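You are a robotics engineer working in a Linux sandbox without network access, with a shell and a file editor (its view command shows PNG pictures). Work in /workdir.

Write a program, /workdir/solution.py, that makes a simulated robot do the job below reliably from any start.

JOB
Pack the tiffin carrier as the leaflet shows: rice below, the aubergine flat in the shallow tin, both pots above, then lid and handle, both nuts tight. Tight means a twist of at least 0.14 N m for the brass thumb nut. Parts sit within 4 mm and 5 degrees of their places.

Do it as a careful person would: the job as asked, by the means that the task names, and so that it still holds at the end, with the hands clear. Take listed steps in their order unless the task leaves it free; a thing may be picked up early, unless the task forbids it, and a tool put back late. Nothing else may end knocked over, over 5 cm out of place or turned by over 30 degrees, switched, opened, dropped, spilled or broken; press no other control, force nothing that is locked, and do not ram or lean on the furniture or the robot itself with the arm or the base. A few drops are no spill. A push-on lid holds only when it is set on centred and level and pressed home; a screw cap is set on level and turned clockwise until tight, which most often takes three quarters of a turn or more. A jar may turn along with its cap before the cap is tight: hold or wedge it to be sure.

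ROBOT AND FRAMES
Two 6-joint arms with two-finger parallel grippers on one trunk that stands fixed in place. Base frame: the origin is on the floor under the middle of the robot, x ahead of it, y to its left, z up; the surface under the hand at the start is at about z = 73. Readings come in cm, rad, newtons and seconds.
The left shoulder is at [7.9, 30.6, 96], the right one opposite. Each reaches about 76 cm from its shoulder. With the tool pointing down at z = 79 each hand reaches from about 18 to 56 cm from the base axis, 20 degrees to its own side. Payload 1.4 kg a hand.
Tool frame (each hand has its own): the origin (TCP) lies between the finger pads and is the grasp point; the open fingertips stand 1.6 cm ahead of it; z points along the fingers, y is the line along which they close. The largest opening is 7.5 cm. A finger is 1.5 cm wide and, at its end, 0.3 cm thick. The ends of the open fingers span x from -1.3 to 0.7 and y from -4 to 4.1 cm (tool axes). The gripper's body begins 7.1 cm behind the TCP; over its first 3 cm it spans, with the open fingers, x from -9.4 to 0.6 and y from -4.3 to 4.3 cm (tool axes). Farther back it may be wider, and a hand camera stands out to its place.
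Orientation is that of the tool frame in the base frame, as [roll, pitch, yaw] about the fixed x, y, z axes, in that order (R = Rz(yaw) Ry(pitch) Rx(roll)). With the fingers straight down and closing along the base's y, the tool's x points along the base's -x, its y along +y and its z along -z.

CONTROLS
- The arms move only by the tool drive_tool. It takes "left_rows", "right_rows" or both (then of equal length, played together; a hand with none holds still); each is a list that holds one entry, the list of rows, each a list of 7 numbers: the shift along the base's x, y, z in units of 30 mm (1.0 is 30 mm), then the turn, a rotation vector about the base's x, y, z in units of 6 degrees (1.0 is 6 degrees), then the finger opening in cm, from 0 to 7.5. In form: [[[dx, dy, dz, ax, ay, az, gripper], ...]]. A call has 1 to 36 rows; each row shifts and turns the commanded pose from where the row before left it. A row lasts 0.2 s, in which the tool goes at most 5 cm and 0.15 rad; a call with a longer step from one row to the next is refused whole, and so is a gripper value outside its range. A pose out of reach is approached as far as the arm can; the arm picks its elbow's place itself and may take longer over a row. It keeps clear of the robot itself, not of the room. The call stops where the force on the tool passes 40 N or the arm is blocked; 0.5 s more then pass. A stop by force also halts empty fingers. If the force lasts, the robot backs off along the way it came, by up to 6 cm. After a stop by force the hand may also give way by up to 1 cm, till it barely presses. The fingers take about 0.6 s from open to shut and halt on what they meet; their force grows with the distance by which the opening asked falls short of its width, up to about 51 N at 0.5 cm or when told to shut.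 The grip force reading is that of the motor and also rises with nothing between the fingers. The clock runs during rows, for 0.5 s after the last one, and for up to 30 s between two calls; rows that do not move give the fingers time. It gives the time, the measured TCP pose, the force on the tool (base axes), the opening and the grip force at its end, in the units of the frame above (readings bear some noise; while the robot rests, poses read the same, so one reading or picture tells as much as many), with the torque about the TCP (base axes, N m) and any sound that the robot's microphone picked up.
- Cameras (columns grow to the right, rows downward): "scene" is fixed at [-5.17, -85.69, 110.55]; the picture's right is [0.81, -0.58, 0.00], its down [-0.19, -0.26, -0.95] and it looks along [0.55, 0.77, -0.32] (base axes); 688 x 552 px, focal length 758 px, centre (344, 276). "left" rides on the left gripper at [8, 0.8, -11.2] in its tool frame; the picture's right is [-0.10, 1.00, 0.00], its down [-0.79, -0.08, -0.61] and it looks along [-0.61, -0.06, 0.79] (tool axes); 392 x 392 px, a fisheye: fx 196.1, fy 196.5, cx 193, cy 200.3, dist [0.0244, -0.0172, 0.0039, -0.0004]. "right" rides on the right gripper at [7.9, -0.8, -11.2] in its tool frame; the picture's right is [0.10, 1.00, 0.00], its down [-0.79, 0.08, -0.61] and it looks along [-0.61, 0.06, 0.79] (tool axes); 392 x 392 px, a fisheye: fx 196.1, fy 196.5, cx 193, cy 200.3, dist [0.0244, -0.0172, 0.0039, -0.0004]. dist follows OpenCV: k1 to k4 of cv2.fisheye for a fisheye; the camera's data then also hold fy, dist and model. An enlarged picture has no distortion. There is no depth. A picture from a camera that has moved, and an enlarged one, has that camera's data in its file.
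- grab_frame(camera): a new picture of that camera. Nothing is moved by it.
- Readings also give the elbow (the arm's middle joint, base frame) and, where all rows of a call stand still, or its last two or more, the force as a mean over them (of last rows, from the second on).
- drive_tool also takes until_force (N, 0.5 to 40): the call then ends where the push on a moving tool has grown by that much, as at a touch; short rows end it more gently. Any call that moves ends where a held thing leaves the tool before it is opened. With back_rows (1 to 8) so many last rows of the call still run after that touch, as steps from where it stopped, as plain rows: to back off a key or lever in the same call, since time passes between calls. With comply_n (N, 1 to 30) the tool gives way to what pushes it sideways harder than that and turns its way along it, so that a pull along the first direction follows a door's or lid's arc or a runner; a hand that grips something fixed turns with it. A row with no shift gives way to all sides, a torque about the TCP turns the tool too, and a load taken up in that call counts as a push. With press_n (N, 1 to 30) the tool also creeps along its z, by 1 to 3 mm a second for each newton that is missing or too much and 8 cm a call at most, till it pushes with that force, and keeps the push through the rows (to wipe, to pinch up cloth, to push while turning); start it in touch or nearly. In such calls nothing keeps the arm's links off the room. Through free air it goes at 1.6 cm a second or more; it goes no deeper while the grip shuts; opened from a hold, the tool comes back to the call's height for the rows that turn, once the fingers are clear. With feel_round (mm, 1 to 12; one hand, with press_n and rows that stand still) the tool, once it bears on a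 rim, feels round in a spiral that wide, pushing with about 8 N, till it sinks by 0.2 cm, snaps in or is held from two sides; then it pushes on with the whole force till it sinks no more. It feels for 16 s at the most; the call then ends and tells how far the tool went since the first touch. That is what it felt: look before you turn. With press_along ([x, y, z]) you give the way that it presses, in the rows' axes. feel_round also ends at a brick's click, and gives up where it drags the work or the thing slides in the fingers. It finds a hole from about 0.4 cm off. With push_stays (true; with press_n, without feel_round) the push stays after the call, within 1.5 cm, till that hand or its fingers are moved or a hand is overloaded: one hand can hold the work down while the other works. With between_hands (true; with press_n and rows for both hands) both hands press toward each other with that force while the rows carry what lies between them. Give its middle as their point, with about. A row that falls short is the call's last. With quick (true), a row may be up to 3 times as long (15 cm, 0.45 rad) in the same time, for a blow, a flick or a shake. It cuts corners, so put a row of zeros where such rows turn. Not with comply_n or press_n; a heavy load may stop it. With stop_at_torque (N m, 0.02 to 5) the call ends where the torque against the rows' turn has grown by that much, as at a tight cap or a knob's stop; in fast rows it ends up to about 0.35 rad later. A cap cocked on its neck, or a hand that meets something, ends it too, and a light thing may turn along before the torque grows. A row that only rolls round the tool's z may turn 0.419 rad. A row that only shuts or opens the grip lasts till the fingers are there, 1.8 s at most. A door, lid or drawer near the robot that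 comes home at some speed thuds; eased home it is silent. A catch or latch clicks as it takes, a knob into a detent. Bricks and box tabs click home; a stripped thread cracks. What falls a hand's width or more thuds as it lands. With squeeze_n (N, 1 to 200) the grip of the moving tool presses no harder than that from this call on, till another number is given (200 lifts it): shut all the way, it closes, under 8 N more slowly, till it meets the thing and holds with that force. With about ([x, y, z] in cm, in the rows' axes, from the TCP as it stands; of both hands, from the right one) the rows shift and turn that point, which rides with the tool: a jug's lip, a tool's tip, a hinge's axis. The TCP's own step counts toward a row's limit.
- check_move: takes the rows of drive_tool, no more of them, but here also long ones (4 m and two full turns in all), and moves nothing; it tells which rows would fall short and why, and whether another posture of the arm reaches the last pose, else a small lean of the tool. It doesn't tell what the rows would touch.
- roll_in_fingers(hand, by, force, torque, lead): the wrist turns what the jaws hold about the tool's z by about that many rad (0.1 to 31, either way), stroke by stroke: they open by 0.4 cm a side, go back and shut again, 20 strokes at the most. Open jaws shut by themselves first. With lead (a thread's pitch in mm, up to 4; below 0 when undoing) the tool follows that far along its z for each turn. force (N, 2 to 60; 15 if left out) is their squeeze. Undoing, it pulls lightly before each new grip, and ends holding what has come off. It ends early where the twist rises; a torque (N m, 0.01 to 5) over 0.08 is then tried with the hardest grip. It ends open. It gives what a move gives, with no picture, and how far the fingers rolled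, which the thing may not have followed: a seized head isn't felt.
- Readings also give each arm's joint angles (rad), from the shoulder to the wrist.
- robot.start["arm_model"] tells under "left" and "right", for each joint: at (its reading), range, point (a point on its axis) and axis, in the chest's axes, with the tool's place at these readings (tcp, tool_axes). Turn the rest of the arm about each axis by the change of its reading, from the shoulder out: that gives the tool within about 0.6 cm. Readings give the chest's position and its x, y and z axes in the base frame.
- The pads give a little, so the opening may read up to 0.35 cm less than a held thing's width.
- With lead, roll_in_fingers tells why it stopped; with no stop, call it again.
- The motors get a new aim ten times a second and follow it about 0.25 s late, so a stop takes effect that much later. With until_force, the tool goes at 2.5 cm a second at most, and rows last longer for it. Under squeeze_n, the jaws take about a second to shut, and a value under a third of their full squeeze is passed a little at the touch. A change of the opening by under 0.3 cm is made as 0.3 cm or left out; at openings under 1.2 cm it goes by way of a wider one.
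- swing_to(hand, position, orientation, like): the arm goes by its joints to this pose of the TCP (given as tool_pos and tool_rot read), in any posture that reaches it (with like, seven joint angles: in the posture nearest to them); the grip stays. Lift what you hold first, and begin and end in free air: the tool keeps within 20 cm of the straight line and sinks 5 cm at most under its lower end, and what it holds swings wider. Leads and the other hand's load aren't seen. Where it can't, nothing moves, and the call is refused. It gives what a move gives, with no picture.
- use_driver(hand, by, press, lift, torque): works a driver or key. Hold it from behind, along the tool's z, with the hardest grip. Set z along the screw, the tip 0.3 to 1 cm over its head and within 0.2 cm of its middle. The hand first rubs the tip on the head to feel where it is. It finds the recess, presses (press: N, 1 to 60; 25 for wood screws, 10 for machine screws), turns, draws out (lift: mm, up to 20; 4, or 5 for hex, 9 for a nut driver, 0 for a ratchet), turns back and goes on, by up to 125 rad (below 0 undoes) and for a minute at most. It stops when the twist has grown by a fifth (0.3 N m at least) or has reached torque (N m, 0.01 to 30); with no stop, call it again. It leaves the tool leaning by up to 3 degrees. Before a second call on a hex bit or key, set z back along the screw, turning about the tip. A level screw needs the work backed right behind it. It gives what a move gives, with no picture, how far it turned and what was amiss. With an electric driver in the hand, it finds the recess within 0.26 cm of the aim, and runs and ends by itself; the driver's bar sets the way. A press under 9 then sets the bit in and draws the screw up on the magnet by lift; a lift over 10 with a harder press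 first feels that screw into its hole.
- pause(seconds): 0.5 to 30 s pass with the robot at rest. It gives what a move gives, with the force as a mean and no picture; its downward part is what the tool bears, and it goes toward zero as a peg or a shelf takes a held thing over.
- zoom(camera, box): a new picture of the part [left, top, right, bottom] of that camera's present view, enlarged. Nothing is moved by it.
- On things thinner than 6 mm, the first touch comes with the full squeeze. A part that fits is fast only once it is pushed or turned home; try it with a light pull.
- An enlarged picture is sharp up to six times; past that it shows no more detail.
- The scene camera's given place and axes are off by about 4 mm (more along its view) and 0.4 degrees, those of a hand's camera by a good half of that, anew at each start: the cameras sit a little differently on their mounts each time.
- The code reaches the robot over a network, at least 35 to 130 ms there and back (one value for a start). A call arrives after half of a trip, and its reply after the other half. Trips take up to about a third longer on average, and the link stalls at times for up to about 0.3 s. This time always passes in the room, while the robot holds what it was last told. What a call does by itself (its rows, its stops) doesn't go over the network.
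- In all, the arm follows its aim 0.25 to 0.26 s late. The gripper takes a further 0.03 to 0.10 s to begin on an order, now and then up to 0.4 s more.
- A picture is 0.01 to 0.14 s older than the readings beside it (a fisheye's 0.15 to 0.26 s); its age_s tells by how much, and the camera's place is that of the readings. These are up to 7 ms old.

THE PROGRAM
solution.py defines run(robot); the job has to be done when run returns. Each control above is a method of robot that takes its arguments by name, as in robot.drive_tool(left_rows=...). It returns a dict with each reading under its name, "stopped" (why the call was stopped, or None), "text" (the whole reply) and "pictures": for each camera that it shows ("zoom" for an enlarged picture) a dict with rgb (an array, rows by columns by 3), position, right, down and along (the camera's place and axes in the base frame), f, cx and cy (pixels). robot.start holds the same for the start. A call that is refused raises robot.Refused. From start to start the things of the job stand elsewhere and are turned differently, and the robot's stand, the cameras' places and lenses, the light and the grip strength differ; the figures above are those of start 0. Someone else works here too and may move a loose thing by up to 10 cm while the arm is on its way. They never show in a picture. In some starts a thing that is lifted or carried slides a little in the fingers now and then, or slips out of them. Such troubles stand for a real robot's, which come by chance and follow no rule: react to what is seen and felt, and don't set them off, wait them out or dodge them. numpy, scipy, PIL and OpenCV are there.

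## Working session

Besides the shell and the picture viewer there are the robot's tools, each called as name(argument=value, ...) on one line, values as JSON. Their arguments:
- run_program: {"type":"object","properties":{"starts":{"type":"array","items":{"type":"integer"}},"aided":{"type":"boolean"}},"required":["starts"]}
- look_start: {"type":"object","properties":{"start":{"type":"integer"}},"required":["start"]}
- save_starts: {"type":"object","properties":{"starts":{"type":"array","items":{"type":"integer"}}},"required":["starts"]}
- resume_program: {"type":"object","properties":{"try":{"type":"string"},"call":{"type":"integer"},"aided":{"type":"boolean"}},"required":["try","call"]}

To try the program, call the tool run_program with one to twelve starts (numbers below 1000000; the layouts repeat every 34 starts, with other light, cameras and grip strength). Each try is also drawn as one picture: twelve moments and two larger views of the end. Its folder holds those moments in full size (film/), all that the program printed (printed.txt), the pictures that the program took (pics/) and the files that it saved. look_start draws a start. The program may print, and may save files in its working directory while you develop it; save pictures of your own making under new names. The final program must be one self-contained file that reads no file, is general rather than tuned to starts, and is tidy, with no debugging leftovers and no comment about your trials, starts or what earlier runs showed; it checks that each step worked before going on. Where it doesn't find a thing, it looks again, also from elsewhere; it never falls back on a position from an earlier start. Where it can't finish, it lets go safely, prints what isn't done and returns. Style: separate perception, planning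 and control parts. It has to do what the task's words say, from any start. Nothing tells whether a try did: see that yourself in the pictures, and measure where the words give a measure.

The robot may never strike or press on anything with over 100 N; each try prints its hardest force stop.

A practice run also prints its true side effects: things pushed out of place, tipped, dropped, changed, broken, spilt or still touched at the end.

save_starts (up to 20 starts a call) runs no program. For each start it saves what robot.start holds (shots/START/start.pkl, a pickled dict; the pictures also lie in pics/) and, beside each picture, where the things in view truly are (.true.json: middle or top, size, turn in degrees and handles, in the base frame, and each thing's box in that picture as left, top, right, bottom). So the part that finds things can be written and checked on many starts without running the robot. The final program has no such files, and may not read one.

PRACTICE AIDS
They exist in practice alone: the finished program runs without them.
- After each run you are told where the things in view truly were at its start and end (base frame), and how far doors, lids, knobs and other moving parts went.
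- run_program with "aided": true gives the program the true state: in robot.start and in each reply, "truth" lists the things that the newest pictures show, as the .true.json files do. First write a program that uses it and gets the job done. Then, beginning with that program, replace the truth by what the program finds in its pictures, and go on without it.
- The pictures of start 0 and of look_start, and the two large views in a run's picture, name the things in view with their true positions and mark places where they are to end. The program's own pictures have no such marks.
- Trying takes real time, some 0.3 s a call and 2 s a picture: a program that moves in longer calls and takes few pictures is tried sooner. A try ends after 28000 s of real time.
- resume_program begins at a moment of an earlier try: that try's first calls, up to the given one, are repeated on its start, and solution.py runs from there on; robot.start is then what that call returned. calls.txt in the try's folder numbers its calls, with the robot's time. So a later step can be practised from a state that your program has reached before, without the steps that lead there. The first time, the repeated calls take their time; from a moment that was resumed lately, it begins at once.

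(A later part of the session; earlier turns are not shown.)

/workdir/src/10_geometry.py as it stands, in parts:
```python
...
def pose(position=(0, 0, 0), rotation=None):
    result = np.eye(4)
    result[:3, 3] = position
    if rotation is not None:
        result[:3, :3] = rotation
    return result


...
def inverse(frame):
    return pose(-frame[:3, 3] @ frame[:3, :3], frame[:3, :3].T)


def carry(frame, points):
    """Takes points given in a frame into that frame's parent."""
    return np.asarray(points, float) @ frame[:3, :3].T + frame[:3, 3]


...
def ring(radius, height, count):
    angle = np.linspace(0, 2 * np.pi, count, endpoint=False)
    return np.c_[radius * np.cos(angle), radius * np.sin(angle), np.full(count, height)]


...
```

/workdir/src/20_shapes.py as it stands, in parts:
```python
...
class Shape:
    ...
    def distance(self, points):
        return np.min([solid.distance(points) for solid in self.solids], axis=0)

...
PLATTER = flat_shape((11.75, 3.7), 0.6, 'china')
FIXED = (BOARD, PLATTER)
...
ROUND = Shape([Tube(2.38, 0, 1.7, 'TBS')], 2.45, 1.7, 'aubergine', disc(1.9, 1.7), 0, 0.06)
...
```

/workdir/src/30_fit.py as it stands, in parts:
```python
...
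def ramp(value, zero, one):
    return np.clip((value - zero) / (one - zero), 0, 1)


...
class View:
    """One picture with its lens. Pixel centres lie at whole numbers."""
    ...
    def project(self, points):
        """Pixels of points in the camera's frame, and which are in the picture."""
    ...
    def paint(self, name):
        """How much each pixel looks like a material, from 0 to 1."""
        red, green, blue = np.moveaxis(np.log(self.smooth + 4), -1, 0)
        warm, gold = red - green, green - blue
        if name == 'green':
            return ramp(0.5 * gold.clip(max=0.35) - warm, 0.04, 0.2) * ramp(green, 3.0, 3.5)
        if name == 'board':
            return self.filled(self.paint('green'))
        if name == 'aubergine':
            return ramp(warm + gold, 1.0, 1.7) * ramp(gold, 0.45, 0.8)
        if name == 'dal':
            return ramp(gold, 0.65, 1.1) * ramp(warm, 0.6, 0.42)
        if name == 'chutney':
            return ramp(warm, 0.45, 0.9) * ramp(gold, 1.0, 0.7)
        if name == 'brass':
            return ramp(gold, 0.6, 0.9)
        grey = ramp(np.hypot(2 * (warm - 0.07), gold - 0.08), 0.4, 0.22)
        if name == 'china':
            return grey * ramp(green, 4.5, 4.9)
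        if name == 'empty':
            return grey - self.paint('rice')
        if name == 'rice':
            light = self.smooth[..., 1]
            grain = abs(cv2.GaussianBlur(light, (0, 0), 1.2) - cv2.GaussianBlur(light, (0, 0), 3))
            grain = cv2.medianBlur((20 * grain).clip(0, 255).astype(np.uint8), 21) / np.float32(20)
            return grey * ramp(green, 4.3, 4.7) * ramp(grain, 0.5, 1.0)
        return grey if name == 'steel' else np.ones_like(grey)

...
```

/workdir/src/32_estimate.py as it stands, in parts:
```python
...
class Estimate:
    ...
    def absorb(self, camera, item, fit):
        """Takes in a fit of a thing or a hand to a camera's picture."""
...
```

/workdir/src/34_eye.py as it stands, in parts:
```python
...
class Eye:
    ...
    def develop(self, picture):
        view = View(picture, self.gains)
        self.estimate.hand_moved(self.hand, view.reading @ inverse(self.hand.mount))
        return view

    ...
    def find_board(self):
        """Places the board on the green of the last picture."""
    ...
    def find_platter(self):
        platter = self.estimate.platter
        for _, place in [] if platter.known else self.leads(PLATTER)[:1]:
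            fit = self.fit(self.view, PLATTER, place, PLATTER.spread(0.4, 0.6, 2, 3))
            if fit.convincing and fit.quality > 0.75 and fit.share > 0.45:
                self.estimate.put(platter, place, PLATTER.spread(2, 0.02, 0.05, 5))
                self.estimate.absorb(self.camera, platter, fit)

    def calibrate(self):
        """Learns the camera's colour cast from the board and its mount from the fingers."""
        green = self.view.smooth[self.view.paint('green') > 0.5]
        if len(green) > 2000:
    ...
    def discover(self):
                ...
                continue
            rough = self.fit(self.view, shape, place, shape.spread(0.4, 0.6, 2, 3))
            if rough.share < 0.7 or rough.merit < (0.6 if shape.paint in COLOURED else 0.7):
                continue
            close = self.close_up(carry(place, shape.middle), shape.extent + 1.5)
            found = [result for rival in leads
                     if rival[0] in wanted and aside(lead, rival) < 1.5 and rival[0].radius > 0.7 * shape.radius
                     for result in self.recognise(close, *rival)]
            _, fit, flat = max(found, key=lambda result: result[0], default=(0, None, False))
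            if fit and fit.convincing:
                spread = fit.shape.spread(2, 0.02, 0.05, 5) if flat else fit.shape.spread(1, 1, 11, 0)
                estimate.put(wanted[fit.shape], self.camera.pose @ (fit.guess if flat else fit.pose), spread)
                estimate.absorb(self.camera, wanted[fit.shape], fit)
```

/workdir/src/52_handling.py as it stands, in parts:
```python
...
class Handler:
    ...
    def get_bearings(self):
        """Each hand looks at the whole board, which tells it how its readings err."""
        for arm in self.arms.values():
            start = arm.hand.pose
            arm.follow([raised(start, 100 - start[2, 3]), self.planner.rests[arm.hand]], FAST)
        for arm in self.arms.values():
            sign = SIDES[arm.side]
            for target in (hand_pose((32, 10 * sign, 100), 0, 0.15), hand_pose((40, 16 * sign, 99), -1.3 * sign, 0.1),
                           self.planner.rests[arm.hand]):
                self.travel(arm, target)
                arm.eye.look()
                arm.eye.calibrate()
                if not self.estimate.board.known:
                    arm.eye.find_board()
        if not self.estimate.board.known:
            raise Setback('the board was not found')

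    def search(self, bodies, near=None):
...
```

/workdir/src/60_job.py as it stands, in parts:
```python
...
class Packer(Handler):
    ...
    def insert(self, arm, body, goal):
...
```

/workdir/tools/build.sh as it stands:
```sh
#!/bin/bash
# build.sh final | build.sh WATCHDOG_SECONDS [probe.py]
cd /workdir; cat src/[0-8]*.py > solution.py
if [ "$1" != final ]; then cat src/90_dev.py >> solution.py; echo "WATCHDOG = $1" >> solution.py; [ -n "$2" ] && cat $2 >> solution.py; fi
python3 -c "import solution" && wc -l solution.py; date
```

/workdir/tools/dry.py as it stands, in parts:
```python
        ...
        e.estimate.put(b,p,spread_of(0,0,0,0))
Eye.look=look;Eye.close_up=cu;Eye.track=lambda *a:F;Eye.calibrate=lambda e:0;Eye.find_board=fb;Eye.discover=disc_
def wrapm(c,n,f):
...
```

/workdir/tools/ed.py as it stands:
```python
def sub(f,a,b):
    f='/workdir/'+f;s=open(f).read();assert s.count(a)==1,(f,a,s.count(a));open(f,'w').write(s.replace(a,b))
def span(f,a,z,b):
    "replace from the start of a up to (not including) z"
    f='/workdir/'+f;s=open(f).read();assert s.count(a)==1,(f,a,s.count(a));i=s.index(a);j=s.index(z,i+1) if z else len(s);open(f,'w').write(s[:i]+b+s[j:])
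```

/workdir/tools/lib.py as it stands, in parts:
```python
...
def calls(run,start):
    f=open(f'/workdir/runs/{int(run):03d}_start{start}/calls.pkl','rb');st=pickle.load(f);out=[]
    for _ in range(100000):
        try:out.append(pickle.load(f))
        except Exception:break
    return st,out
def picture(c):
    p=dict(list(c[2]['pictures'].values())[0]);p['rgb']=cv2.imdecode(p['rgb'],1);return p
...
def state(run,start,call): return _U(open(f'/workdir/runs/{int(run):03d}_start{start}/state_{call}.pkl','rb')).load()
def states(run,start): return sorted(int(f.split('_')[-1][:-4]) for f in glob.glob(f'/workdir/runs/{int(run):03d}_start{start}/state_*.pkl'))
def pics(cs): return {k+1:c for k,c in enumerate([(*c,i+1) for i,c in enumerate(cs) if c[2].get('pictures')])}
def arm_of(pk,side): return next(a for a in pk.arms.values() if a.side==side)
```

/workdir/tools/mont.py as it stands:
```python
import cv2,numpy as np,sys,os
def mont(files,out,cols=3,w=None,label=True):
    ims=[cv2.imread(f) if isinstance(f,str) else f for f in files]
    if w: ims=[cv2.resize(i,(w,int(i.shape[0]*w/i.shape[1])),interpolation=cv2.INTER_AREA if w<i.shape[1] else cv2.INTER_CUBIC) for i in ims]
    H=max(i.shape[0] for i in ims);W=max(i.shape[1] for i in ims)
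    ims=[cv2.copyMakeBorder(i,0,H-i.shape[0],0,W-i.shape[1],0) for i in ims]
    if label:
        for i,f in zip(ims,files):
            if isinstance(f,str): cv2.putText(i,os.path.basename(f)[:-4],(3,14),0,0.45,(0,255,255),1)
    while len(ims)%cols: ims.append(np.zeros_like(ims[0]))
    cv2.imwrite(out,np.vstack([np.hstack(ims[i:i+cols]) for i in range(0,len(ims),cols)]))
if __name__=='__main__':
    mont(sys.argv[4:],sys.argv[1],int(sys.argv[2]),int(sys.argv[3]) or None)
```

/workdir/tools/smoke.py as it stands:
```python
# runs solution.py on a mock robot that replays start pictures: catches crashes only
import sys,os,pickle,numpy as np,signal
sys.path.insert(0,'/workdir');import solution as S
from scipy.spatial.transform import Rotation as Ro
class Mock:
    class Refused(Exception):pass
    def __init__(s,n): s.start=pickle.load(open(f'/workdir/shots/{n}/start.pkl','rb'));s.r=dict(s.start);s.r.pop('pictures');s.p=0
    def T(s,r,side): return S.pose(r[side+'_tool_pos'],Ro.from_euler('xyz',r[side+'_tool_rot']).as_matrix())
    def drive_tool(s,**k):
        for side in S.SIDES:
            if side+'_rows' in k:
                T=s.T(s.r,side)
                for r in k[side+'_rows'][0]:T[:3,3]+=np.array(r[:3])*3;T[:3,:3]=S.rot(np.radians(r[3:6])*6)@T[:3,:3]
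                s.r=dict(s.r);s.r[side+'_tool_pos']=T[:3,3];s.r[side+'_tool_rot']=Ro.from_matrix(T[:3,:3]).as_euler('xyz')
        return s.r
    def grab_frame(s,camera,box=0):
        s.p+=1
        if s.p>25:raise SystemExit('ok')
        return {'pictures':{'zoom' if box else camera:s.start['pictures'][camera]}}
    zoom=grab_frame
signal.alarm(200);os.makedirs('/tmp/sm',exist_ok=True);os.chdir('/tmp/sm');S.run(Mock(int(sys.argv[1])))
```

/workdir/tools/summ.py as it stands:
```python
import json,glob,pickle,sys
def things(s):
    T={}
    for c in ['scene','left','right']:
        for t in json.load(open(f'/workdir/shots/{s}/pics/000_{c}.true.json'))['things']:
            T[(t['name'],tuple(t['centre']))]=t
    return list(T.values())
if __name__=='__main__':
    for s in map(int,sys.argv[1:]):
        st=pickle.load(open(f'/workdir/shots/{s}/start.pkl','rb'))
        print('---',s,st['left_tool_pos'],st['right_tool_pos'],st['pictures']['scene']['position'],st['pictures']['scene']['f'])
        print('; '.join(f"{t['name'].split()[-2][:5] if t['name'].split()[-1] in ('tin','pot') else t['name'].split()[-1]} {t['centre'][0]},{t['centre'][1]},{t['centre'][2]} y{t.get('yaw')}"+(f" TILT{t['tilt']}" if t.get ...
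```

View /workdir/pics/m.jpg

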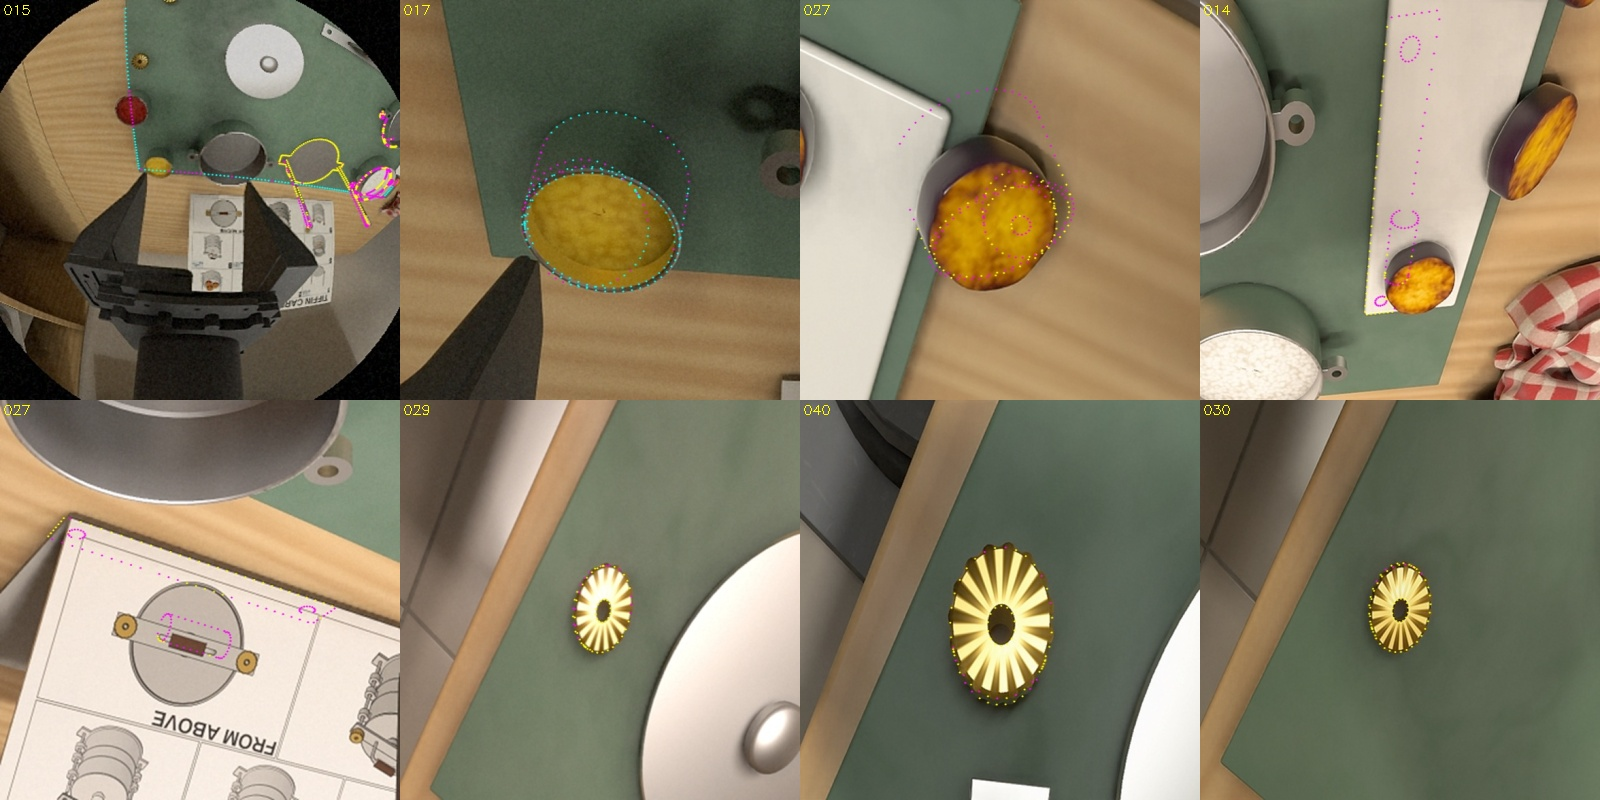

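```bash
cd /workdir; cat > tools/t9.py <<'E'
from lib import *
for s in (26,4,16,0,1,12,25,20):
    st,cs=calls(9,s);PI=pics(cs);pk=state(9,s,states(9,s)[0]);out={}
    for k,c in PI.items():
        if c[0]!='grab_frame': continue
        e=arm_of(pk,c[1]['camera']).eye;v=View(picture(c),e.gains)
        T=c[2]['truth'];T=T['things'] if isinstance(T,dict) else T
        for t in T:
            n=[x for x in('round','dal','nut') if x in t['name']]
            if not n: continue
            b=t.get('box') or list(t.get('boxes').values())[0];l,tp,r,bt=[max(0,int(x)) for x in b]
            R,G,B=np.log(v.smooth[tp:bt,l:r]+4).reshape(-1,3).T;m=(G-B>1.1)
            if m.sum()>(60 if n[0]!='nut' else 15): out.setdefault(n[0],[]).append(np.r_[np.percentile((R-G)[m],[15,50,85]),np.median((G-B)[m])])
    print(s,*[f'{n} {np.min(o,0)}-{np.max(o,0)}' for n,o in sorted(out.items())])
E
python3 tools/t9.py
```

```text
Traceback (most recent call last):
  File "/workdir/tools/t9.py", line 11, in <module>
    b=t.get('box') or list(t.get('boxes').values())[0];l,tp,r,bt=[max(0,int(x)) for x in b]
                           ^^^^^^^^^^^^^^^^^^^^^
AttributeError: 'NoneType' object has no attribute 'values'
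```

```bash
cd /workdir; python3 - <<'E'
import sys;sys.path.insert(0,'/workdir/tools')
from ed import *
sub('tools/t9.py',"v=View(picture(c),e.gains)","v=e.develop(picture(c))")
sub('tools/t9.py',"b=t.get('box') or list(t.get('boxes').values())[0];","q,ok=v.project(carry(inverse(e.camera.pose),t['centre']+ring(3.5,0.5,12)));b=np.r_[q.min(0),q.max(0)]*ok.all();")
E
python3 tools/t9.py
```

```text
26 dal [0.26 0.27 0.29 1.35]-[0.27 0.28 0.3  1.47] nut [0.35 0.37 0.39 1.16]-[0.37 0.43 0.48 1.35] round [0.2  0.25 0.3  1.19]-[0.42 0.5  0.59 2.59]
4 dal [0.28 0.28 0.29 1.51]-[0.28 0.28 0.29 1.51] nut [0.34 0.36 0.38 1.19]-[0.37 0.4  0.44 1.25] round [0.2  0.28 0.42 1.57]-[0.41 0.47 0.58 2.64]
16 dal [0.28 0.29 0.31 1.48]-[0.3  0.32 0.34 1.72] nut [0.07 0.12 0.21 1.16]-[0.37 0.42 0.54 1.36] round [0.35 0.39 0.46 1.39]-[0.42 0.5  0.6  2.82]
0 dal [0.22 0.26 0.27 1.4 ]-[0.28 0.3  0.31 1.6 ] nut [0.16 0.29 0.41 1.22]-[0.16 0.29 0.41 1.22] round [0.11 0.23 0.39 1.33]-[0.39 0.49 0.59 2.66]
1 dal [0.25 0.27 0.28 1.37]-[0.26 0.28 0.29 1.47] round [0.3  0.38 0.46 1.47]-[0.41 0.5  0.6  2.63]
12 dal [0.23 0.26 0.27 1.36]-[0.26 0.27 0.29 1.49] nut [0.37 0.4  0.42 1.15]-[0.38 0.4  0.44 1.2 ] round [0.27 0.38 0.46 1.24]-[0.39 0.47 0.58 2.23]
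25 round [0.26 0.37 0.44 1.32]-[0.41 0.51 0.59 2.52]
20 dal [0.26 0.28 0.3  1.42]-[0.29 0.31 0.34 1.7 ] nut [0.07 0.12 0.21 1.25]-[0.44 0.48 0.55 1.46] round [0.33 0.4  0.47 1.46]-[0.44 0.53 0.63 2.6 ]
```

```bash
cd /workdir; python3 - <<'E'
import sys;sys.path.insert(0,'/workdir/tools')
from ed import *
sub('src/30_fit.py',"            return ramp(gold, 0.6, 0.9)\n","            glare = ramp(gold, 0.1, 0.2) * ramp(green, 5.25, 5.4)\n            return np.maximum(ramp(gold, 0.55, 0.85), glare)\n")
f='src/34_eye.py'
sub(f,"            _, fit, flat = max(found, key=lambda result: result[0], default=(0, None, False))\n",
"""            # The dal in its pot may pass for a round, but no round passes for a pot.
            _, fit, flat = max(found, key=lambda result: result[0] - 0.15 * (result[1].shape is ROUND),
                               default=(0, None, False))
""")
sub(f,"                self.estimate.absorb(self.camera, platter, fit)\n","""                self.estimate.absorb(self.camera, platter, fit)
                for body in self.estimate.things:
                    if body.shape not in FIXED and PLATTER.distance(carry(inverse(place), body.pose[:3, 3])) < 1.5:
                        body.known = False
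""")
sub('src/52_handling.py',"                    arm.eye.find_board()\n","                    arm.eye.find_board()\n                else:\n                    arm.eye.find_platter()\n")
E
tools/build.sh 1500 probes/nut1.py;  timeout 250 python3 tools/smoke.py 0; grep -c HOOK /tmp/sm/log.txt; grep -A8 Traceb /tmp/sm/log.txt; sed -i 's/Eye.find_board=fb;/Eye.find_board=fb;Eye.find_platter=lambda e:0;/' tools/dry.py
```

```text
2190 solution.py
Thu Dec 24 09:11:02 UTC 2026
0ok
```

run_program(starts=[26,4,16,0,1,12,25,20], aided=true)

```text
start 26: the program ran to its end; ended at 778 s after 453 calls; force stops 0; side effects: tf nut2 on the floor; picture: runs/010_start26/film.png
truly, at the start (base frame, cm): tiffin frame middle [46.3, -6.6, 82.8], turned -90.0 degrees; rice tin middle [51.9, 13.9, 76.6], turned -90.0 degrees; shallow tin middle [34.9, 12.0, 75.7], turned -90.0 degrees; deep tin middle [51.6, -26.6, 76.6], turned -90.0 degrees; golden aubergine round middle [35.6, 25.8, 75.6], turned 25.0 degrees; golden aubergine round middle [38.7, 33.9, 74.7], turned 4.0 degrees; golden aubergine round middle [46.1, 27.6, 75.6], turned 110.0 degrees; dal pot middle [58.7, -45.1, 75.9], turned -159.0 degrees; chutney pot middle [29.4, -46.6, 75.6], turned -147.0 degrees; tiffin lid middle [27.9, -22.9, 75.5], turned 131.0 degrees; handle bar middle [25.1, 11.6, 76.7], turned -94.0 degrees; brass thumb nut middle [39.7, -44.8, 75.0], turned -79.0 degrees; brass thumb nut middle [26.8, -38.5, 75.0], turned -107.0 degrees; green styling board middle [41.3, -6.5, 73.6], turned -90.0 degrees; long platter middle [38.1, 27.7, 74.5], turned -90.0 degrees
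truly, at the end (base frame, cm): tiffin frame middle [32.2, -8.9, 82.8], turned -58.0 degrees; rice tin middle [32.2, -8.8, 77.1], turned -58.0 degrees; shallow tin middle [32.3, -8.9, 81.0], turned -57.0 degrees; deep tin middle [32.2, -9.0, 84.9], turned -58.0 degrees; golden aubergine round middle [35.6, 25.8, 75.6], turned 25.0 degrees; golden aubergine round middle [38.7, 33.9, 74.7], turned 4.0 degrees; golden aubergine round middle [46.1, 27.6, 75.6], turned 110.0 degrees; dal pot middle [58.7, -45.1, 75.9], turned -159.0 degrees; chutney pot middle [29.4, -46.6, 75.6], turned -147.0 degrees; tiffin lid middle [32.2, -9.1, 88.0], turned -122.0 degrees; handle bar middle [32.3, -8.9, 91.9], turned -58.0 degrees; brass thumb nut middle [28.6, 22.9, 75.5], turned -83.0 degrees; green styling board middle [41.3, -6.5, 73.6], turned -90.0 degrees; long platter middle [38.1, 27.7, 74.5], turned -90.0 degrees; tiffin leaflet middle [74.8, -9.6, 86.3], turned -98.0 degrees

start 4: the program ran to its end; ended at 646 s after 515 calls; force stops 0; side effects: tf nut1 on the floor; tf nut2 on the floor; picture: runs/010_start4/film.png
truly, at the start (base frame, cm): tiffin frame middle [51.2, 2.2, 82.8], turned -91.0 degrees; rice tin middle [56.9, 22.6, 76.6], turned -91.0 degrees; shallow tin middle [39.8, 20.8, 75.7], turned -91.0 degrees; deep tin middle [56.5, -17.9, 76.6], turned -91.0 degrees; golden aubergine round middle [28.7, 28.6, 75.0], turned -101.0 degrees; golden aubergine round middle [43.0, 36.4, 75.6], turned 9.0 degrees; golden aubergine round middle [51.0, 36.4, 75.6], turned 109.0 degrees; dal pot middle [63.3, -36.6, 75.9], turned 163.0 degrees; chutney pot middle [40.7, -28.4, 75.9], turned -39.0 degrees; tiffin lid middle [39.0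, -15.2, 75.5], turned -91.0 degrees; handle bar middle [35.7, 2.3, 76.7], turned -91.0 degrees; brass thumb nut middle [29.6, -17.5, 75.0], turned -155.0 degrees; brass thumb nut middle [30.3, -34.5, 75.0], turned -6.0 degrees; long platter middle [43.0, 36.5, 74.5], turned -91.0 degrees; green styling board middle [46.2, 2.2, 73.6], turned -91.0 degrees; red towel middle [62.1, 52.8, 75.5], its own corners [[71.4, 45.6, 73.1], [60.7, 54.8, 73.1], [57.1, 46.2, 73.1], [70.1, 57.3, 73.1]], 21% lying open
truly, at the end (base frame, cm): tiffin frame middle [34.4, 2.3, 82.8], turned -96.0 degrees; rice tin middle [34.3, 2.4, 77.1], turned -96.0 degrees; shallow tin middle [34.4, 2.4, 81.0], turned -95.0 degrees; deep tin middle [34.4, 2.3, 84.9], turned -95.0 degrees; golden aubergine round middle [28.7, 28.6, 75.0], turned -101.0 degrees; golden aubergine round middle [43.0, 36.4, 75.6], turned 9.0 degrees; golden aubergine round middle [51.0, 36.4, 75.6], turned 109.0 degrees; dal pot middle [63.3, -36.6, 75.9], turned 163.0 degrees; chutney pot middle [40.7, -28.4, 75.9], turned -39.0 degrees; tiffin lid middle [34.3, 2.2, 88.0], turned -66.0 degrees; handle bar middle [34.2, 1.9, 92.0], turned -96.0 degrees; brass thumb nut middle [11.3, -64.5, 1.3], turned -107.0 degrees; green styling board middle [46.2, 2.2, 73.6], turned -91.0 degrees; long platter middle [43.0, 36.5, 74.5], turned -91.0 degrees

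start 16: the program ran to its end; ended at 606 s after 497 calls; force stops 0; side effects: none; picture: runs/010_start16/film.png
truly, at the start (base frame, cm): tiffin frame middle [52.4, -2.4, 82.8], turned 94.0 degrees; rice tin middle [51.8, 18.5, 76.6], turned -90.0 degrees; shallow tin middle [34.8, 16.5, 75.7], turned -90.0 degrees; deep tin middle [51.8, -22.0, 76.6], turned -90.0 degrees; golden aubergine round middle [28.7, 38.1, 74.8], turned -126.0 degrees; golden aubergine round middle [29.1, 29.5, 75.6], turned 59.0 degrees; golden aubergine round middle [51.7, 30.6, 75.4], turned 92.0 degrees; dal pot middle [55.7, -35.8, 75.9], turned 103.0 degrees; chutney pot middle [43.7, -39.8, 75.9], turned 157.0 degrees; tiffin lid middle [34.3, -19.5, 75.5], turned -90.0 degrees; handle bar middle [26.1, -2.9, 76.7], turned 86.0 degrees; brass thumb nut middle [25.5, -34.3, 75.0], turned -95.0 degrees; brass thumb nut middle [35.9, -38.4, 75.0], turned 106.0 degrees; green styling board middle [41.3, -2.0, 73.6], turned -90.0 degrees; long platter middle [37.8, 32.2, 74.5], turned -90.0 degrees
truly, at the end (base frame, cm): tiffin frame middle [32.0, -4.0, 82.8], turned 126.0 degrees; rice tin middle [32.0, -3.9, 77.1], turned -54.0 degrees; shallow tin middle [32.1, -3.9, 81.0], turned -54.0 degrees; deep tin middle [32.1, -4.0, 84.9], turned -54.0 degrees; golden aubergine round middle [28.7, 38.1, 74.8], turned -126.0 degrees; golden aubergine round middle [29.1, 29.5, 75.6], turned 59.0 degrees; golden aubergine round middle [51.7, 30.6, 75.4], turned 92.0 degrees; dal pot middle [55.7, -35.8, 75.9], turned 103.0 degrees; chutney pot middle [43.7, -39.8, 75.9], turned 157.0 degrees; tiffin lid middle [32.2, -4.1, 88.0], turned -8.0 degrees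; handle bar middle [41.6, -16.9, 75.2], turned -2.0 degrees; brass thumb nut middle [25.5, -34.3, 75.0], turned -95.0 degrees; brass thumb nut middle [35.9, -38.4, 75.0], turned 106.0 degrees; red towel middle [57.1, 47.8, 75.5], its own corners [[66.4, 40.6, 73.1], [55.7, 49.8, 73.1], [52.1, 41.2, 73.1], [65.2, 52.2, 73.1]], 21% lying open; long platter middle [37.8, 32.2, 74.5], turned -90.0 degrees; green styling board middle [41.3, -2.0, 73.6], turned -90.0 degrees
Trying again: the handle does not sit right
Trying again: the handle is not where it was
Trying again: not found: handle
CRASH solution.py", line 1935, in persist
    raise Setback(reason)
<run_path>.Setback: not found: handle

start 0: the program ran to its end; ended at 412 s after 315 calls; force stops 0; side effects: none; picture: runs/010_start0/film.png
truly, at the start (base frame, cm): tiffin frame middle [46.3, -7.0, 82.8], turned -90.0 degrees; rice tin middle [51.8, 13.5, 76.6], turned -90.0 degrees; shallow tin middle [34.8, 11.5, 75.7], turned -90.0 degrees; deep tin middle [51.8, -27.0, 76.6], turned -90.0 degrees; golden aubergine round middle [37.3, 30.4, 75.6], turned 106.0 degrees; golden aubergine round middle [23.9, 7.7, 75.0], turned -149.0 degrees; golden aubergine round middle [45.9, 27.2, 75.6], turned 110.0 degrees; dal pot middle [50.5, -45.2, 75.9], turned -111.0 degrees; chutney pot middle [36.7, -47.8, 75.4], turned -48.0 degrees; tiffin lid middle [35.2, -33.3, 75.5], turned 0.0 degrees; handle bar middle [24.6, -8.5, 76.7], turned 87.0 degrees; brass thumb nut middle [24.7, -23.7, 75.0], turned 75.0 degrees; brass thumb nut middle [25.4, -35.5, 75.0], turned 18.0 degrees; long platter middle [37.8, 27.2, 74.5], turned -90.0 degrees; green styling board middle [41.3, -7.0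, 73.6], turned -90.0 degrees; red towel middle [57.1, 42.8, 75.5], its own corners [[66.4, 35.6, 73.1], [55.7, 44.8, 73.1], [52.1, 36.2, 73.1], [65.2, 47.2, 73.1]], 21% lying open
truly, at the end (base frame, cm): tiffin frame middle [31.8, -6.5, 82.8], turned 1.0 degrees; rice tin middle [31.7, -6.5, 77.1], turned -179.0 degrees; shallow tin middle [31.9, -6.6, 81.0], turned 1.0 degrees; deep tin middle [51.8, -27.0, 76.6], turned -90.0 degrees; golden aubergine round middle [37.3, 30.4, 75.6], turned 107.0 degrees; golden aubergine round middle [32.2, -9.5, 80.7], turned -133.0 degrees; golden aubergine round middle [29.2, -5.0, 80.7], turned 96.0 degrees; dal pot middle [50.5, -45.2, 75.9], turned -111.0 degrees; chutney pot middle [36.7, -47.8, 75.4], turned -48.0 degrees; tiffin lid middle [35.2, -33.3, 75.5], turned 0.0 degrees; handle bar middle [33.1, -42.7, 76.7], turned 1.0 degrees; brass thumb nut middle [24.7, -23.7, 75.0], turned 75.0 degrees; brass thumb nut middle [25.4, -35.5, 75.0], turned 18.0 degrees; long platter middle [37.8, 27.2, 74.5], turned -90.0 degrees; green styling board middle [41.3, -7.0, 73.6], turned -90.0 degrees; red towel middle [57.1, 42.8, 75.5], its own corners [[66.4, 35.6, 73.1], [55.7, 44.8, 73.1], [52.1, 36.2, 73.1], [65.2, 47.2, 73.1]], 21% lying open
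Trying again: no grip suits the aubergine round
Trying again: no grip suits the aubergine round
Trying again: no grip suits the aubergine round
Gave up (no grip suits the aubergine round). Not done: aubergine round, deep tin, dal pot, chutney pot, lid, handle, nut, nut.

start 1: the program ran to its end; ended at 573 s after 493 calls; force stops 0; side effects: none; picture: runs/010_start1/film.png
truly, at the start (base frame, cm): tiffin frame middle [56.3, 8.0, 82.8], turned -90.0 degrees; rice tin middle [61.8, 28.5, 76.6], turned -90.0 degrees; shallow tin middle [37.3, 25.5, 75.7], turned 46.0 degrees; deep tin middle [61.8, -12.0, 76.6], turned -90.0 degrees; golden aubergine round middle [34.8, 45.5, 75.5], turned -146.0 degrees; golden aubergine round middle [47.5, 44.8, 75.6], turned -90.0 degrees; golden aubergine round middle [55.9, 42.2, 75.6], turned 110.0 degrees; dal pot middle [65.0, -34.8, 74.7], turned 7.0 degrees; chutney pot middle [47.9, -25.4, 75.9], turned -164.0 degrees; tiffin lid middle [44.3, -9.5, 75.5], turned -90.0 degrees; handle bar middle [38.2, 6.0, 76.7], turned -123.0 degrees; brass thumb nut middle [36.8, -24.8, 75.0], turned -16.0 degrees; brass thumb nut middle [54.4, -24.6, 75.0], turned -178.0 degrees; long platter middle [47.8, 42.2, 74.5], turned -90.0 degrees; dish cloth middle [7.9, -77.9, 91.1], its own corners [[23.2, -61.8, 91.1], [-7.1, -62.6, 91.1], [-6.8, -93.0, 91.1], [23.4, -92.2, 91.1]], 100% lying open
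truly, at the end (base frame, cm): tiffin frame middle [39.3, 10.8, 82.8], turned -121.0 degrees; rice tin middle [39.3, 10.8, 77.1], turned -120.0 degrees; shallow tin middle [39.3, 10.9, 81.0], turned 59.0 degrees; deep tin middle [39.3, 10.8, 84.9], turned -120.0 degrees; dal pot middle [38.3, 8.1, 84.6], turned -158.0 degrees; chutney pot middle [47.9, -25.4, 75.9], turned -164.0 degrees; tiffin lid middle [44.3, -9.5, 75.5], turned -90.0 degrees; handle bar middle [48.4, 28.1, 76.7], turned -60.0 degrees; brass thumb nut middle [36.8, -24.8, 75.0], turned -16.0 degrees; brass thumb nut middle [54.4, -24.6, 75.0], turned -178.0 degrees; long platter middle [47.8, 42.2, 74.5], turned -90.0 degrees; green styling board middle [51.3, 8.0, 73.6], turned -90.0 degrees
Trying again: the dal pot does not sit right
Trying again: the dal pot does not sit right
Gave up (the dal pot does not sit right). Not done: dal pot, chutney pot, lid, handle, nut, nut.

start 12: the program ran to its end; ended at 324 s after 287 calls; force stops 0; side effects: none; picture: runs/010_start12/film.png
truly, at the start (base frame, cm): tiffin frame middle [51.3, 3.0, 82.8], turned -90.0 degrees; rice tin middle [56.8, 23.5, 76.6], turned -90.0 degrees; shallow tin middle [39.8, 21.5, 75.7], turned -90.0 degrees; deep tin middle [56.8, -17.0, 76.6], turned -90.0 degrees; golden aubergine round middle [34.7, 41.8, 75.3], turned -173.0 degrees; golden aubergine round middle [43.0, 42.2, 75.1], turned -7.0 degrees; golden aubergine round middle [50.8, 37.2, 75.6], turned 110.0 degrees; dal pot middle [64.2, -33.5, 75.9], turned 49.0 degrees; chutney pot middle [39.6, -36.8, 75.7], turned 42.0 degrees; tiffin lid middle [39.3, -14.5, 75.5], turned -90.0 degrees; handle bar middle [29.0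, 16.6, 76.7], turned -90.0 degrees; brass thumb nut middle [52.5, -37.8, 73.8], turned -153.0 degrees; brass thumb nut middle [28.9, -13.1, 75.0], turned -116.0 degrees; long platter middle [42.8, 37.2, 74.5], turned -90.0 degrees; green styling board middle [46.3, 3.0, 73.6], turned -90.0 degrees; red towel middle [62.1, 52.8, 75.5], its own corners [[71.4, 45.6, 73.1], [60.7, 54.8, 73.1], [57.1, 46.2, 73.1], [70.1, 57.3, 73.1]], 21% lying open
truly, at the end (base frame, cm): tiffin frame middle [34.4, 1.1, 82.8], turned -91.0 degrees; rice tin middle [34.3, 1.1, 77.1], turned -91.0 degrees; shallow tin middle [34.3, 1.1, 81.0], turned -90.0 degrees; deep tin middle [56.8, -17.0, 76.6], turned -90.0 degrees; golden aubergine round middle [36.5, 3.6, 80.7], turned 12.0 degrees; golden aubergine round middle [31.0, 1.0, 80.7], turned -64.0 degrees; golden aubergine round middle [50.8, 37.2, 75.6], turned 110.0 degrees; dal pot middle [64.2, -33.5, 75.9], turned 49.0 degrees; chutney pot middle [39.6, -36.8, 75.7], turned 42.0 degrees; tiffin lid middle [39.3, -14.5, 75.5], turned -90.0 degrees; handle bar middle [29.0, 16.6, 76.7], turned -90.0 degrees; brass thumb nut middle [52.5, -37.8, 73.8], turned -153.0 degrees; brass thumb nut middle [28.9, -13.1, 75.0], turned -116.0 degrees; long platter middle [42.8, 37.2, 74.5], turned -90.0 degrees; green styling board middle [46.3, 3.0, 73.6], turned -90.0 degrees
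Trying again: no grip suits the aubergine round
Trying again: no grip suits the aubergine round
Trying again: no grip suits the aubergine round
Gave up (no grip suits the aubergine round). Not done: aubergine round, deep tin, dal pot, chutney pot, lid, handle, nut, nut.

start 25: the program did not end by itself; ended at 765 s after 640 calls; force stops 0; side effects: none; picture: runs/010_start25/film.png
truly, at the start (base frame, cm): tiffin frame middle [46.3, -7.0, 82.8], turned -90.0 degrees; rice tin middle [51.8, 13.5, 76.6], turned -90.0 degrees; shallow tin middle [34.8, 11.5, 75.7], turned -90.0 degrees; deep tin middle [51.8, -27.0, 76.6], turned -90.0 degrees; golden aubergine round middle [26.2, 30.3, 75.6], turned -138.0 degrees; golden aubergine round middle [36.3, 34.2, 74.5], turned -157.0 degrees; golden aubergine round middle [51.6, 26.5, 75.4], turned 4.0 degrees; dal pot middle [57.3, -41.3, 75.9], turned -40.0 degrees; chutney pot middle [28.8, -44.1, 75.9], turned 107.0 degrees; tiffin lid middle [34.3, -24.5, 75.5], turned -90.0 degrees; handle bar middle [30.8, -7.0, 76.7], turned -90.0 degrees; brass thumb nut middle [43.7, -43.9, 75.0], turned -11.0 degrees; brass thumb nut middle [24.6, -27.9, 75.0], turned -151.0 degrees; green styling board middle [41.3, -7.0, 73.6], turned -90.0 degrees; long platter middle [37.8, 27.2, 74.5], turned -90.0 degrees
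truly, at the end (base frame, cm): tiffin frame middle [31.7, -6.7, 82.8], turned -60.0 degrees; rice tin middle [31.8, -6.6, 77.1], turned -60.0 degrees; shallow tin middle [31.8, -6.8, 81.0], turned -59.0 degrees; deep tin middle [31.8, -6.7, 84.9], turned -59.0 degrees; golden aubergine round middle [28.7, -8.5, 80.7], turned -51.0 degrees; golden aubergine round middle [31.9, -3.6, 80.7], turned 26.0 degrees; golden aubergine round middle [34.5, -8.4, 80.7], turned 96.0 degrees; dal pot middle [33.2, -8.9, 84.6], turned -85.0 degrees; chutney pot middle [30.3, -4.1, 84.6], turned 172.0 degrees; tiffin lid middle [31.8, -6.8, 88.0], turned -120.0 degrees; handle bar middle [31.7, -6.9, 91.9], turned 120.0 degrees; brass thumb nut middle [43.7, -43.9, 75.0], turned -11.0 degrees; brass thumb nut middle [24.6, -27.9, 75.0], turned -151.0 degrees; green styling board middle [41.3, -7.0, 73.6], turned -90.0 degrees; long platter middle [37.8, 27.2, 74.5], turned -90.0 degrees
Trying again: the chutney pot does not sit right

start 20: the program did not end by itself; ended at 826 s after 659 calls; force stops 0; side effects: tf nut1 is still touched; picture: runs/010_start20/film.png
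truly, at the start (base frame, cm): tiffin frame middle [46.3, -2.0, 82.8], turned -90.0 degrees; rice tin middle [51.8, 18.5, 76.6], turned -90.0 degrees; shallow tin middle [34.8, 16.5, 75.7], turned -90.0 degrees; deep tin middle [51.8, -22.0, 76.6], turned -90.0 degrees; golden aubergine round middle [24.8, 38.9, 74.5], turned -168.0 degrees; golden aubergine round middle [36.6, 37.2, 75.1], turned 132.0 degrees; golden aubergine round middle [48.9, 31.8, 75.6], turned 175.0 degrees; dal pot middle [53.8, -44.8, 74.7], turned 44.0 degrees; chutney pot middle [45.7, -35.9, 75.9], turned 157.0 degrees; tiffin lid middle [34.3, -19.5, 75.5], turned -90.0 degrees; handle bar middle [30.8, -2.0, 76.7], turned -90.0 degrees; brass thumb nut middle [42.5, -42.3, 73.9], turned 1.0 degrees; brass thumb nut middle [25.8, -31.5, 75.0], turned 33.0 degrees; long platter middle [37.8, 32.2, 74.5], turned -90.0 degrees; green styling board middle [41.3, -2.0, 73.6], turned -90.0 degrees; red towel middle [57.1, 47.8, 75.5], its own corners [[66.4, 40.6, 73.1], [55.7, 49.8, 73.1], [52.1, 41.2, 73.1], [65.2, 52.2, 73.1]], 21% lying open
truly, at the end (base frame, cm): tiffin frame middle [34.5, -3.7, 82.8], turned -57.0 degrees; rice tin middle [34.6, -3.8, 77.1], turned -57.0 degrees; shallow tin middle [34.4, -3.6, 81.0], turned -57.0 degrees; deep tin middle [34.6, -3.8, 84.9], turned -57.0 degrees; golden aubergine round middle [32.3, -5.6, 80.7], turned 150.0 degrees; golden aubergine round middle [37.6, -5.1, 80.7], turned 32.0 degrees; golden aubergine round middle [34.5, -0.5, 80.7], turned 88.0 degrees; dal pot middle [36.3, -6.1, 84.6], turned -74.0 degrees; chutney pot middle [32.9, -1.2, 84.5], turned 23.0 degrees; tiffin lid middle [34.4, -3.8, 88.0], turned 3.0 degrees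; handle bar middle [34.5, -3.3, 92.0], turned 123.0 degrees; brass thumb nut middle [38.5, -10.0, 93.5], turned 123.0 degrees; brass thumb nut middle [46.9, 27.1, 75.5], turned 92.0 degrees; green styling board middle [41.3, -2.0, 73.6], turned -90.0 degrees; long platter middle [37.8, 32.2, 74.5], turned -90.0 degrees; tiffin leaflet middle [73.4, 0.5, 86.3], turned -85.0 degrees
Trying again: the shallow tin has moved
```

```bash
cd /workdir; for s in 26 4; do echo "== $s"; c=$(grep -m1 'NUT' runs/010_start$s/log.txt | sed -E 's/\[c([0-9]+).*/\1/'); W=900 tools/lg 10 $s $((c-1)) $((c+45)) | sed -E "s/(right|left)_//g; s/', '/|/g" | head -22; done
```

```text
== 26

[c371 p170] NUT right [28. -2.5 91.7] hd134 ln-0 room0.42; went right [28. -2.5 94.6] hd134 ln-0 room0.31 off [.41 .02]
[c375 p173] obs nut rel [7.59 .58 18.23] ax[.3 -7.] y-31.7 TRUE [7.19 .65 18.71] t0 y68.0 F[31.8, -8.6, 82.8] -60.0 0; s(0.15) .61/7.3 .11/0.4
[c379 p176] obs nut rel [7.31 .06 18.14] ax[-.2 .6] y-29.8 TRUE [6.95 .12 18.7] t7 y70.0 F[31.8, -8.6, 82.8] -60.0 0; s(0.08) .25/0.6 .16/1.0 .09/0.8 .06/0.6
[c385 p179] obs nut rel [7.44 -.04 17.8] ax[-1.7 5.8] y-29.2 TRUE [7.1 .08 18.21] t6 y71.0 F[31.8, -8.6, 82.8] -60.0 0; s(0.05) .16/6.1 .45/1.2 .19/1.0 .09/0.9 .04/1.0
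[c389 p179] in hand [.41 .05 -2.08 .01 -.03 -.79] 1.7533445822352103
[c393 p182] obs nut rel [7.16 .28 16.9] ax[.6 .7] y-29.6 TRUE [6.9 .48 17.3] t2 y71.0 F[31.8, -8.6, 82.8] -60.0 0
[c394 p182] ROLL 1.0 ['t: 472.5|tool_pos: [28.23, -1.87, 93.72]|tool_rot: [-3.068, .014, -1.738]|contact_force: [-1.7, -2.5, -2.0]|mean force: [-1.93, -3.19, -1.47]|wrist_torque: [.02, -.02, .02]|grip_width: 3.92|grip_force: .1|joint angles: [.981, .454, .0, 1.435, 1.21, 1.632, -.422]|fingers rolled: .995|strokes: 1'] None
[c395 p183] [([28.9, -3.6, 90.3], 1.0, 81), ([31.8, -8.6, 82.8], -60.0, 0)]
[c396 p183] STOPPED roll_in_fingers the jaws are shut, and hold nothing
[c396 p183] ROLL 6.3 ['t: 476.8|tool_pos: [28.23, -1.79, 93.77]|tool_rot: [-3.068, .014, -1.747]|contact_force: [-3.3, -2.6, -1.1]|mean force: [-2.41, -3.53, -1.04]|wrist_torque: [.01, -.03, .02]|grip_width: .09|grip_force: .0|joint angles: [.981, .457, .0, 1.429, 1.213, 1.632, -.415]|fingers rolled: .0|strokes: 0|stopped: the jaws are shut, and hold nothing'] the jaws are shut, and hold nothing
[c397 p184] [([28.9, -3.6, 90.3], 1.0, 81), ([31.8, -8.6, 82.8], -60.0, 0)]
[c402 p187] obs nut rel [7.46 .5 17.24] ax[-.3 .1] y-30.0 TRUE [5.78 .09 15.3] t81 y61.0 F[31.8, -8.6, 82.8] -60.0 0
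[c402 p187] STEP pack ['nut']
[c402 p187] PICK nut right [26.4 -38.7 76.2] hd-75 ln-0 room0.59; went right [26.4 -38.7 80.7] hd-75 ln-0 room0.64 off [.36 .01]; s(0.5) .36/0.3
[c404 p188] discover right | missing ['chutney']
[c405 p189] confirm nut [26.4 -38.9 75.1] t3 err[-.4 -.4 .1] T0; s(0.5) 1.30/2.2 .23/1.1
[c407 p190] discover right | missing ['chutney']
[c408 p191] confirm nut [26.4 -39. 75.] t3 err[-.4 -.5 -.] T0; s(0.15) .35/1.6 .15/0.3 .10/0.5; s(0.06) .02/0.5; grip right .0 -> 2.52 16.0
[c413 p191] NUT right [35.5 -15.4 91.7] hd29 ln-0 room0.42; went right [35.5 -15.4 94.6] hd29 ln-0 room0.31 off [.23 .02]
== 4

[c439 p196] NUT left [35.2 9.9 91.7] hd69 ln-1 room0.33; went left [35.2 9.9 94.6] hd69 ln-1 room0.32 off [.7 .01]
[c443 p199] obs nut rel [7.31 .4 18.95] ax[2.6 1.] y-75.5 TRUE [7.25 .35 19.11] t2 y-50.0 F[34.3, 2.2, 82.8] -96.0 0; s(0.15) .49/2.9 .37/1.3 .12/1.0
[c448 p202] obs nut rel [7.08 -.01 18.16] ax[1.7 -.] y-74.8 TRUE [6.99 -.05 18.31] t2 y-50.0 F[34.3, 2.2, 82.8] -96.0 0; s(0.08) .40/1.7 .16/0.3 .08/0.0
[c453 p205] obs nut rel [7.47 .01 17.76] ax[.5 -.1] y-74.6 TRUE [7.42 -.07 18.01] t2 y-50.0 F[34.3, 2.2, 82.8] -96.0 0; s(0.05) .15/0.7 .11/0.8 .10/0.8 .09/0.8 .07/0.7 .08/0.7 .12/0.8
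[c459 p205] in hand [-.01 -.06 -1.97 -.05 .03 -1.04] 3.071982963063065
[c463 p208] obs nut rel [7.39 .26 17.03] ax[.8 -.9] y-75.0 TRUE [7.28 .21 17.31] t3 y-50.0 F[34.3, 2.2, 82.8] -96.0 0
[c464 p208] SOUND ['heard: thud, thud']
[c464 p208] ROLL 1.0 ['t: 532.9|tool_pos: [35.2, 9.66, 92.79]|tool_rot: [3.07, .0, -2.878]|contact_force: [1.0, .7, .9]|mean force: [-.31, .34, 2.02]|wrist_torque: [-.04, .01, .04]|grip_width: 3.92|grip_force: .1|joint angles: [.543, .501, .0, 1.405, 1.288, 1.62, .806]|heard: thud, thud|fingers rolled: .995|strokes: 1'] None
[c465 p209] [([30.3, -34.5, 75.0], -6.0, 0), ([34.3, 2.2, 82.8], -96.0, 0)]
[c466 p209] STOPPED roll_in_fingers it turns too hard, or the strokes slip, at about .09 N m
[c466 p209] ROLL 6.3 ['t: 587.2|tool_pos: [35.25, 9.33, 93.18]|tool_rot: [3.077, -.035, 3.088]|contact_force: [.9, -1.6, -.1]|mean force: [1.75, -1.36, .68]|wrist_torque: [.0, .0, -.02]|grip_width: 3.19|grip_force: .0|joint angles: [.572, .555, .0, 1.312, 1.335, 1.609, .518]|fingers rolled: 3.054|strokes: 5|stopped: it turns too hard, or the strokes slip, at about .09 N m'] it turns too hard, or the strokes slip, at about .09 N m
[c467 p210] [([30.3, -34.5, 75.0], -6.0, 0), ([34.4, 2.3, 82.8], -96.0, 0)]
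[c472 p213] UNSEEN nut rel [7.4 -. 15.48] ax[. .] y-75.1 TRUE [-37.02 .99 -.07] t0 y-90.0 F[34.4, 2.3, 82.8] -96.0 0
[c472 p213] STEP pack ['nut']
[c472 p213] PICK nut right [31. -34.5 76.2] hd75 ln11 room0.59; went left [26. 31. 99.5] hd-73 ln35 room0.11 off [.23 .02]
[c476 p214] discover left | missing ['frame']; went right [31. -34.5 80.7] hd75 ln11 room0.59 off [.39 .02]; s(0.5) .30/1.0
[c479 p216] confirm nut [31.2 -34.3 74.9] t0 err[.9 .2 -.1] T0; s(0.5) 1.46/0.7 .18/0.8
[c482 p218] confirm nut [31.1 -34.3 74.9] t0 err[.8 .2 -.1] T0; s(0.15) .22/0.7 .08/0.7; s(0.06) .03/0.7; grip right .0 -> 2.48 17.2
```

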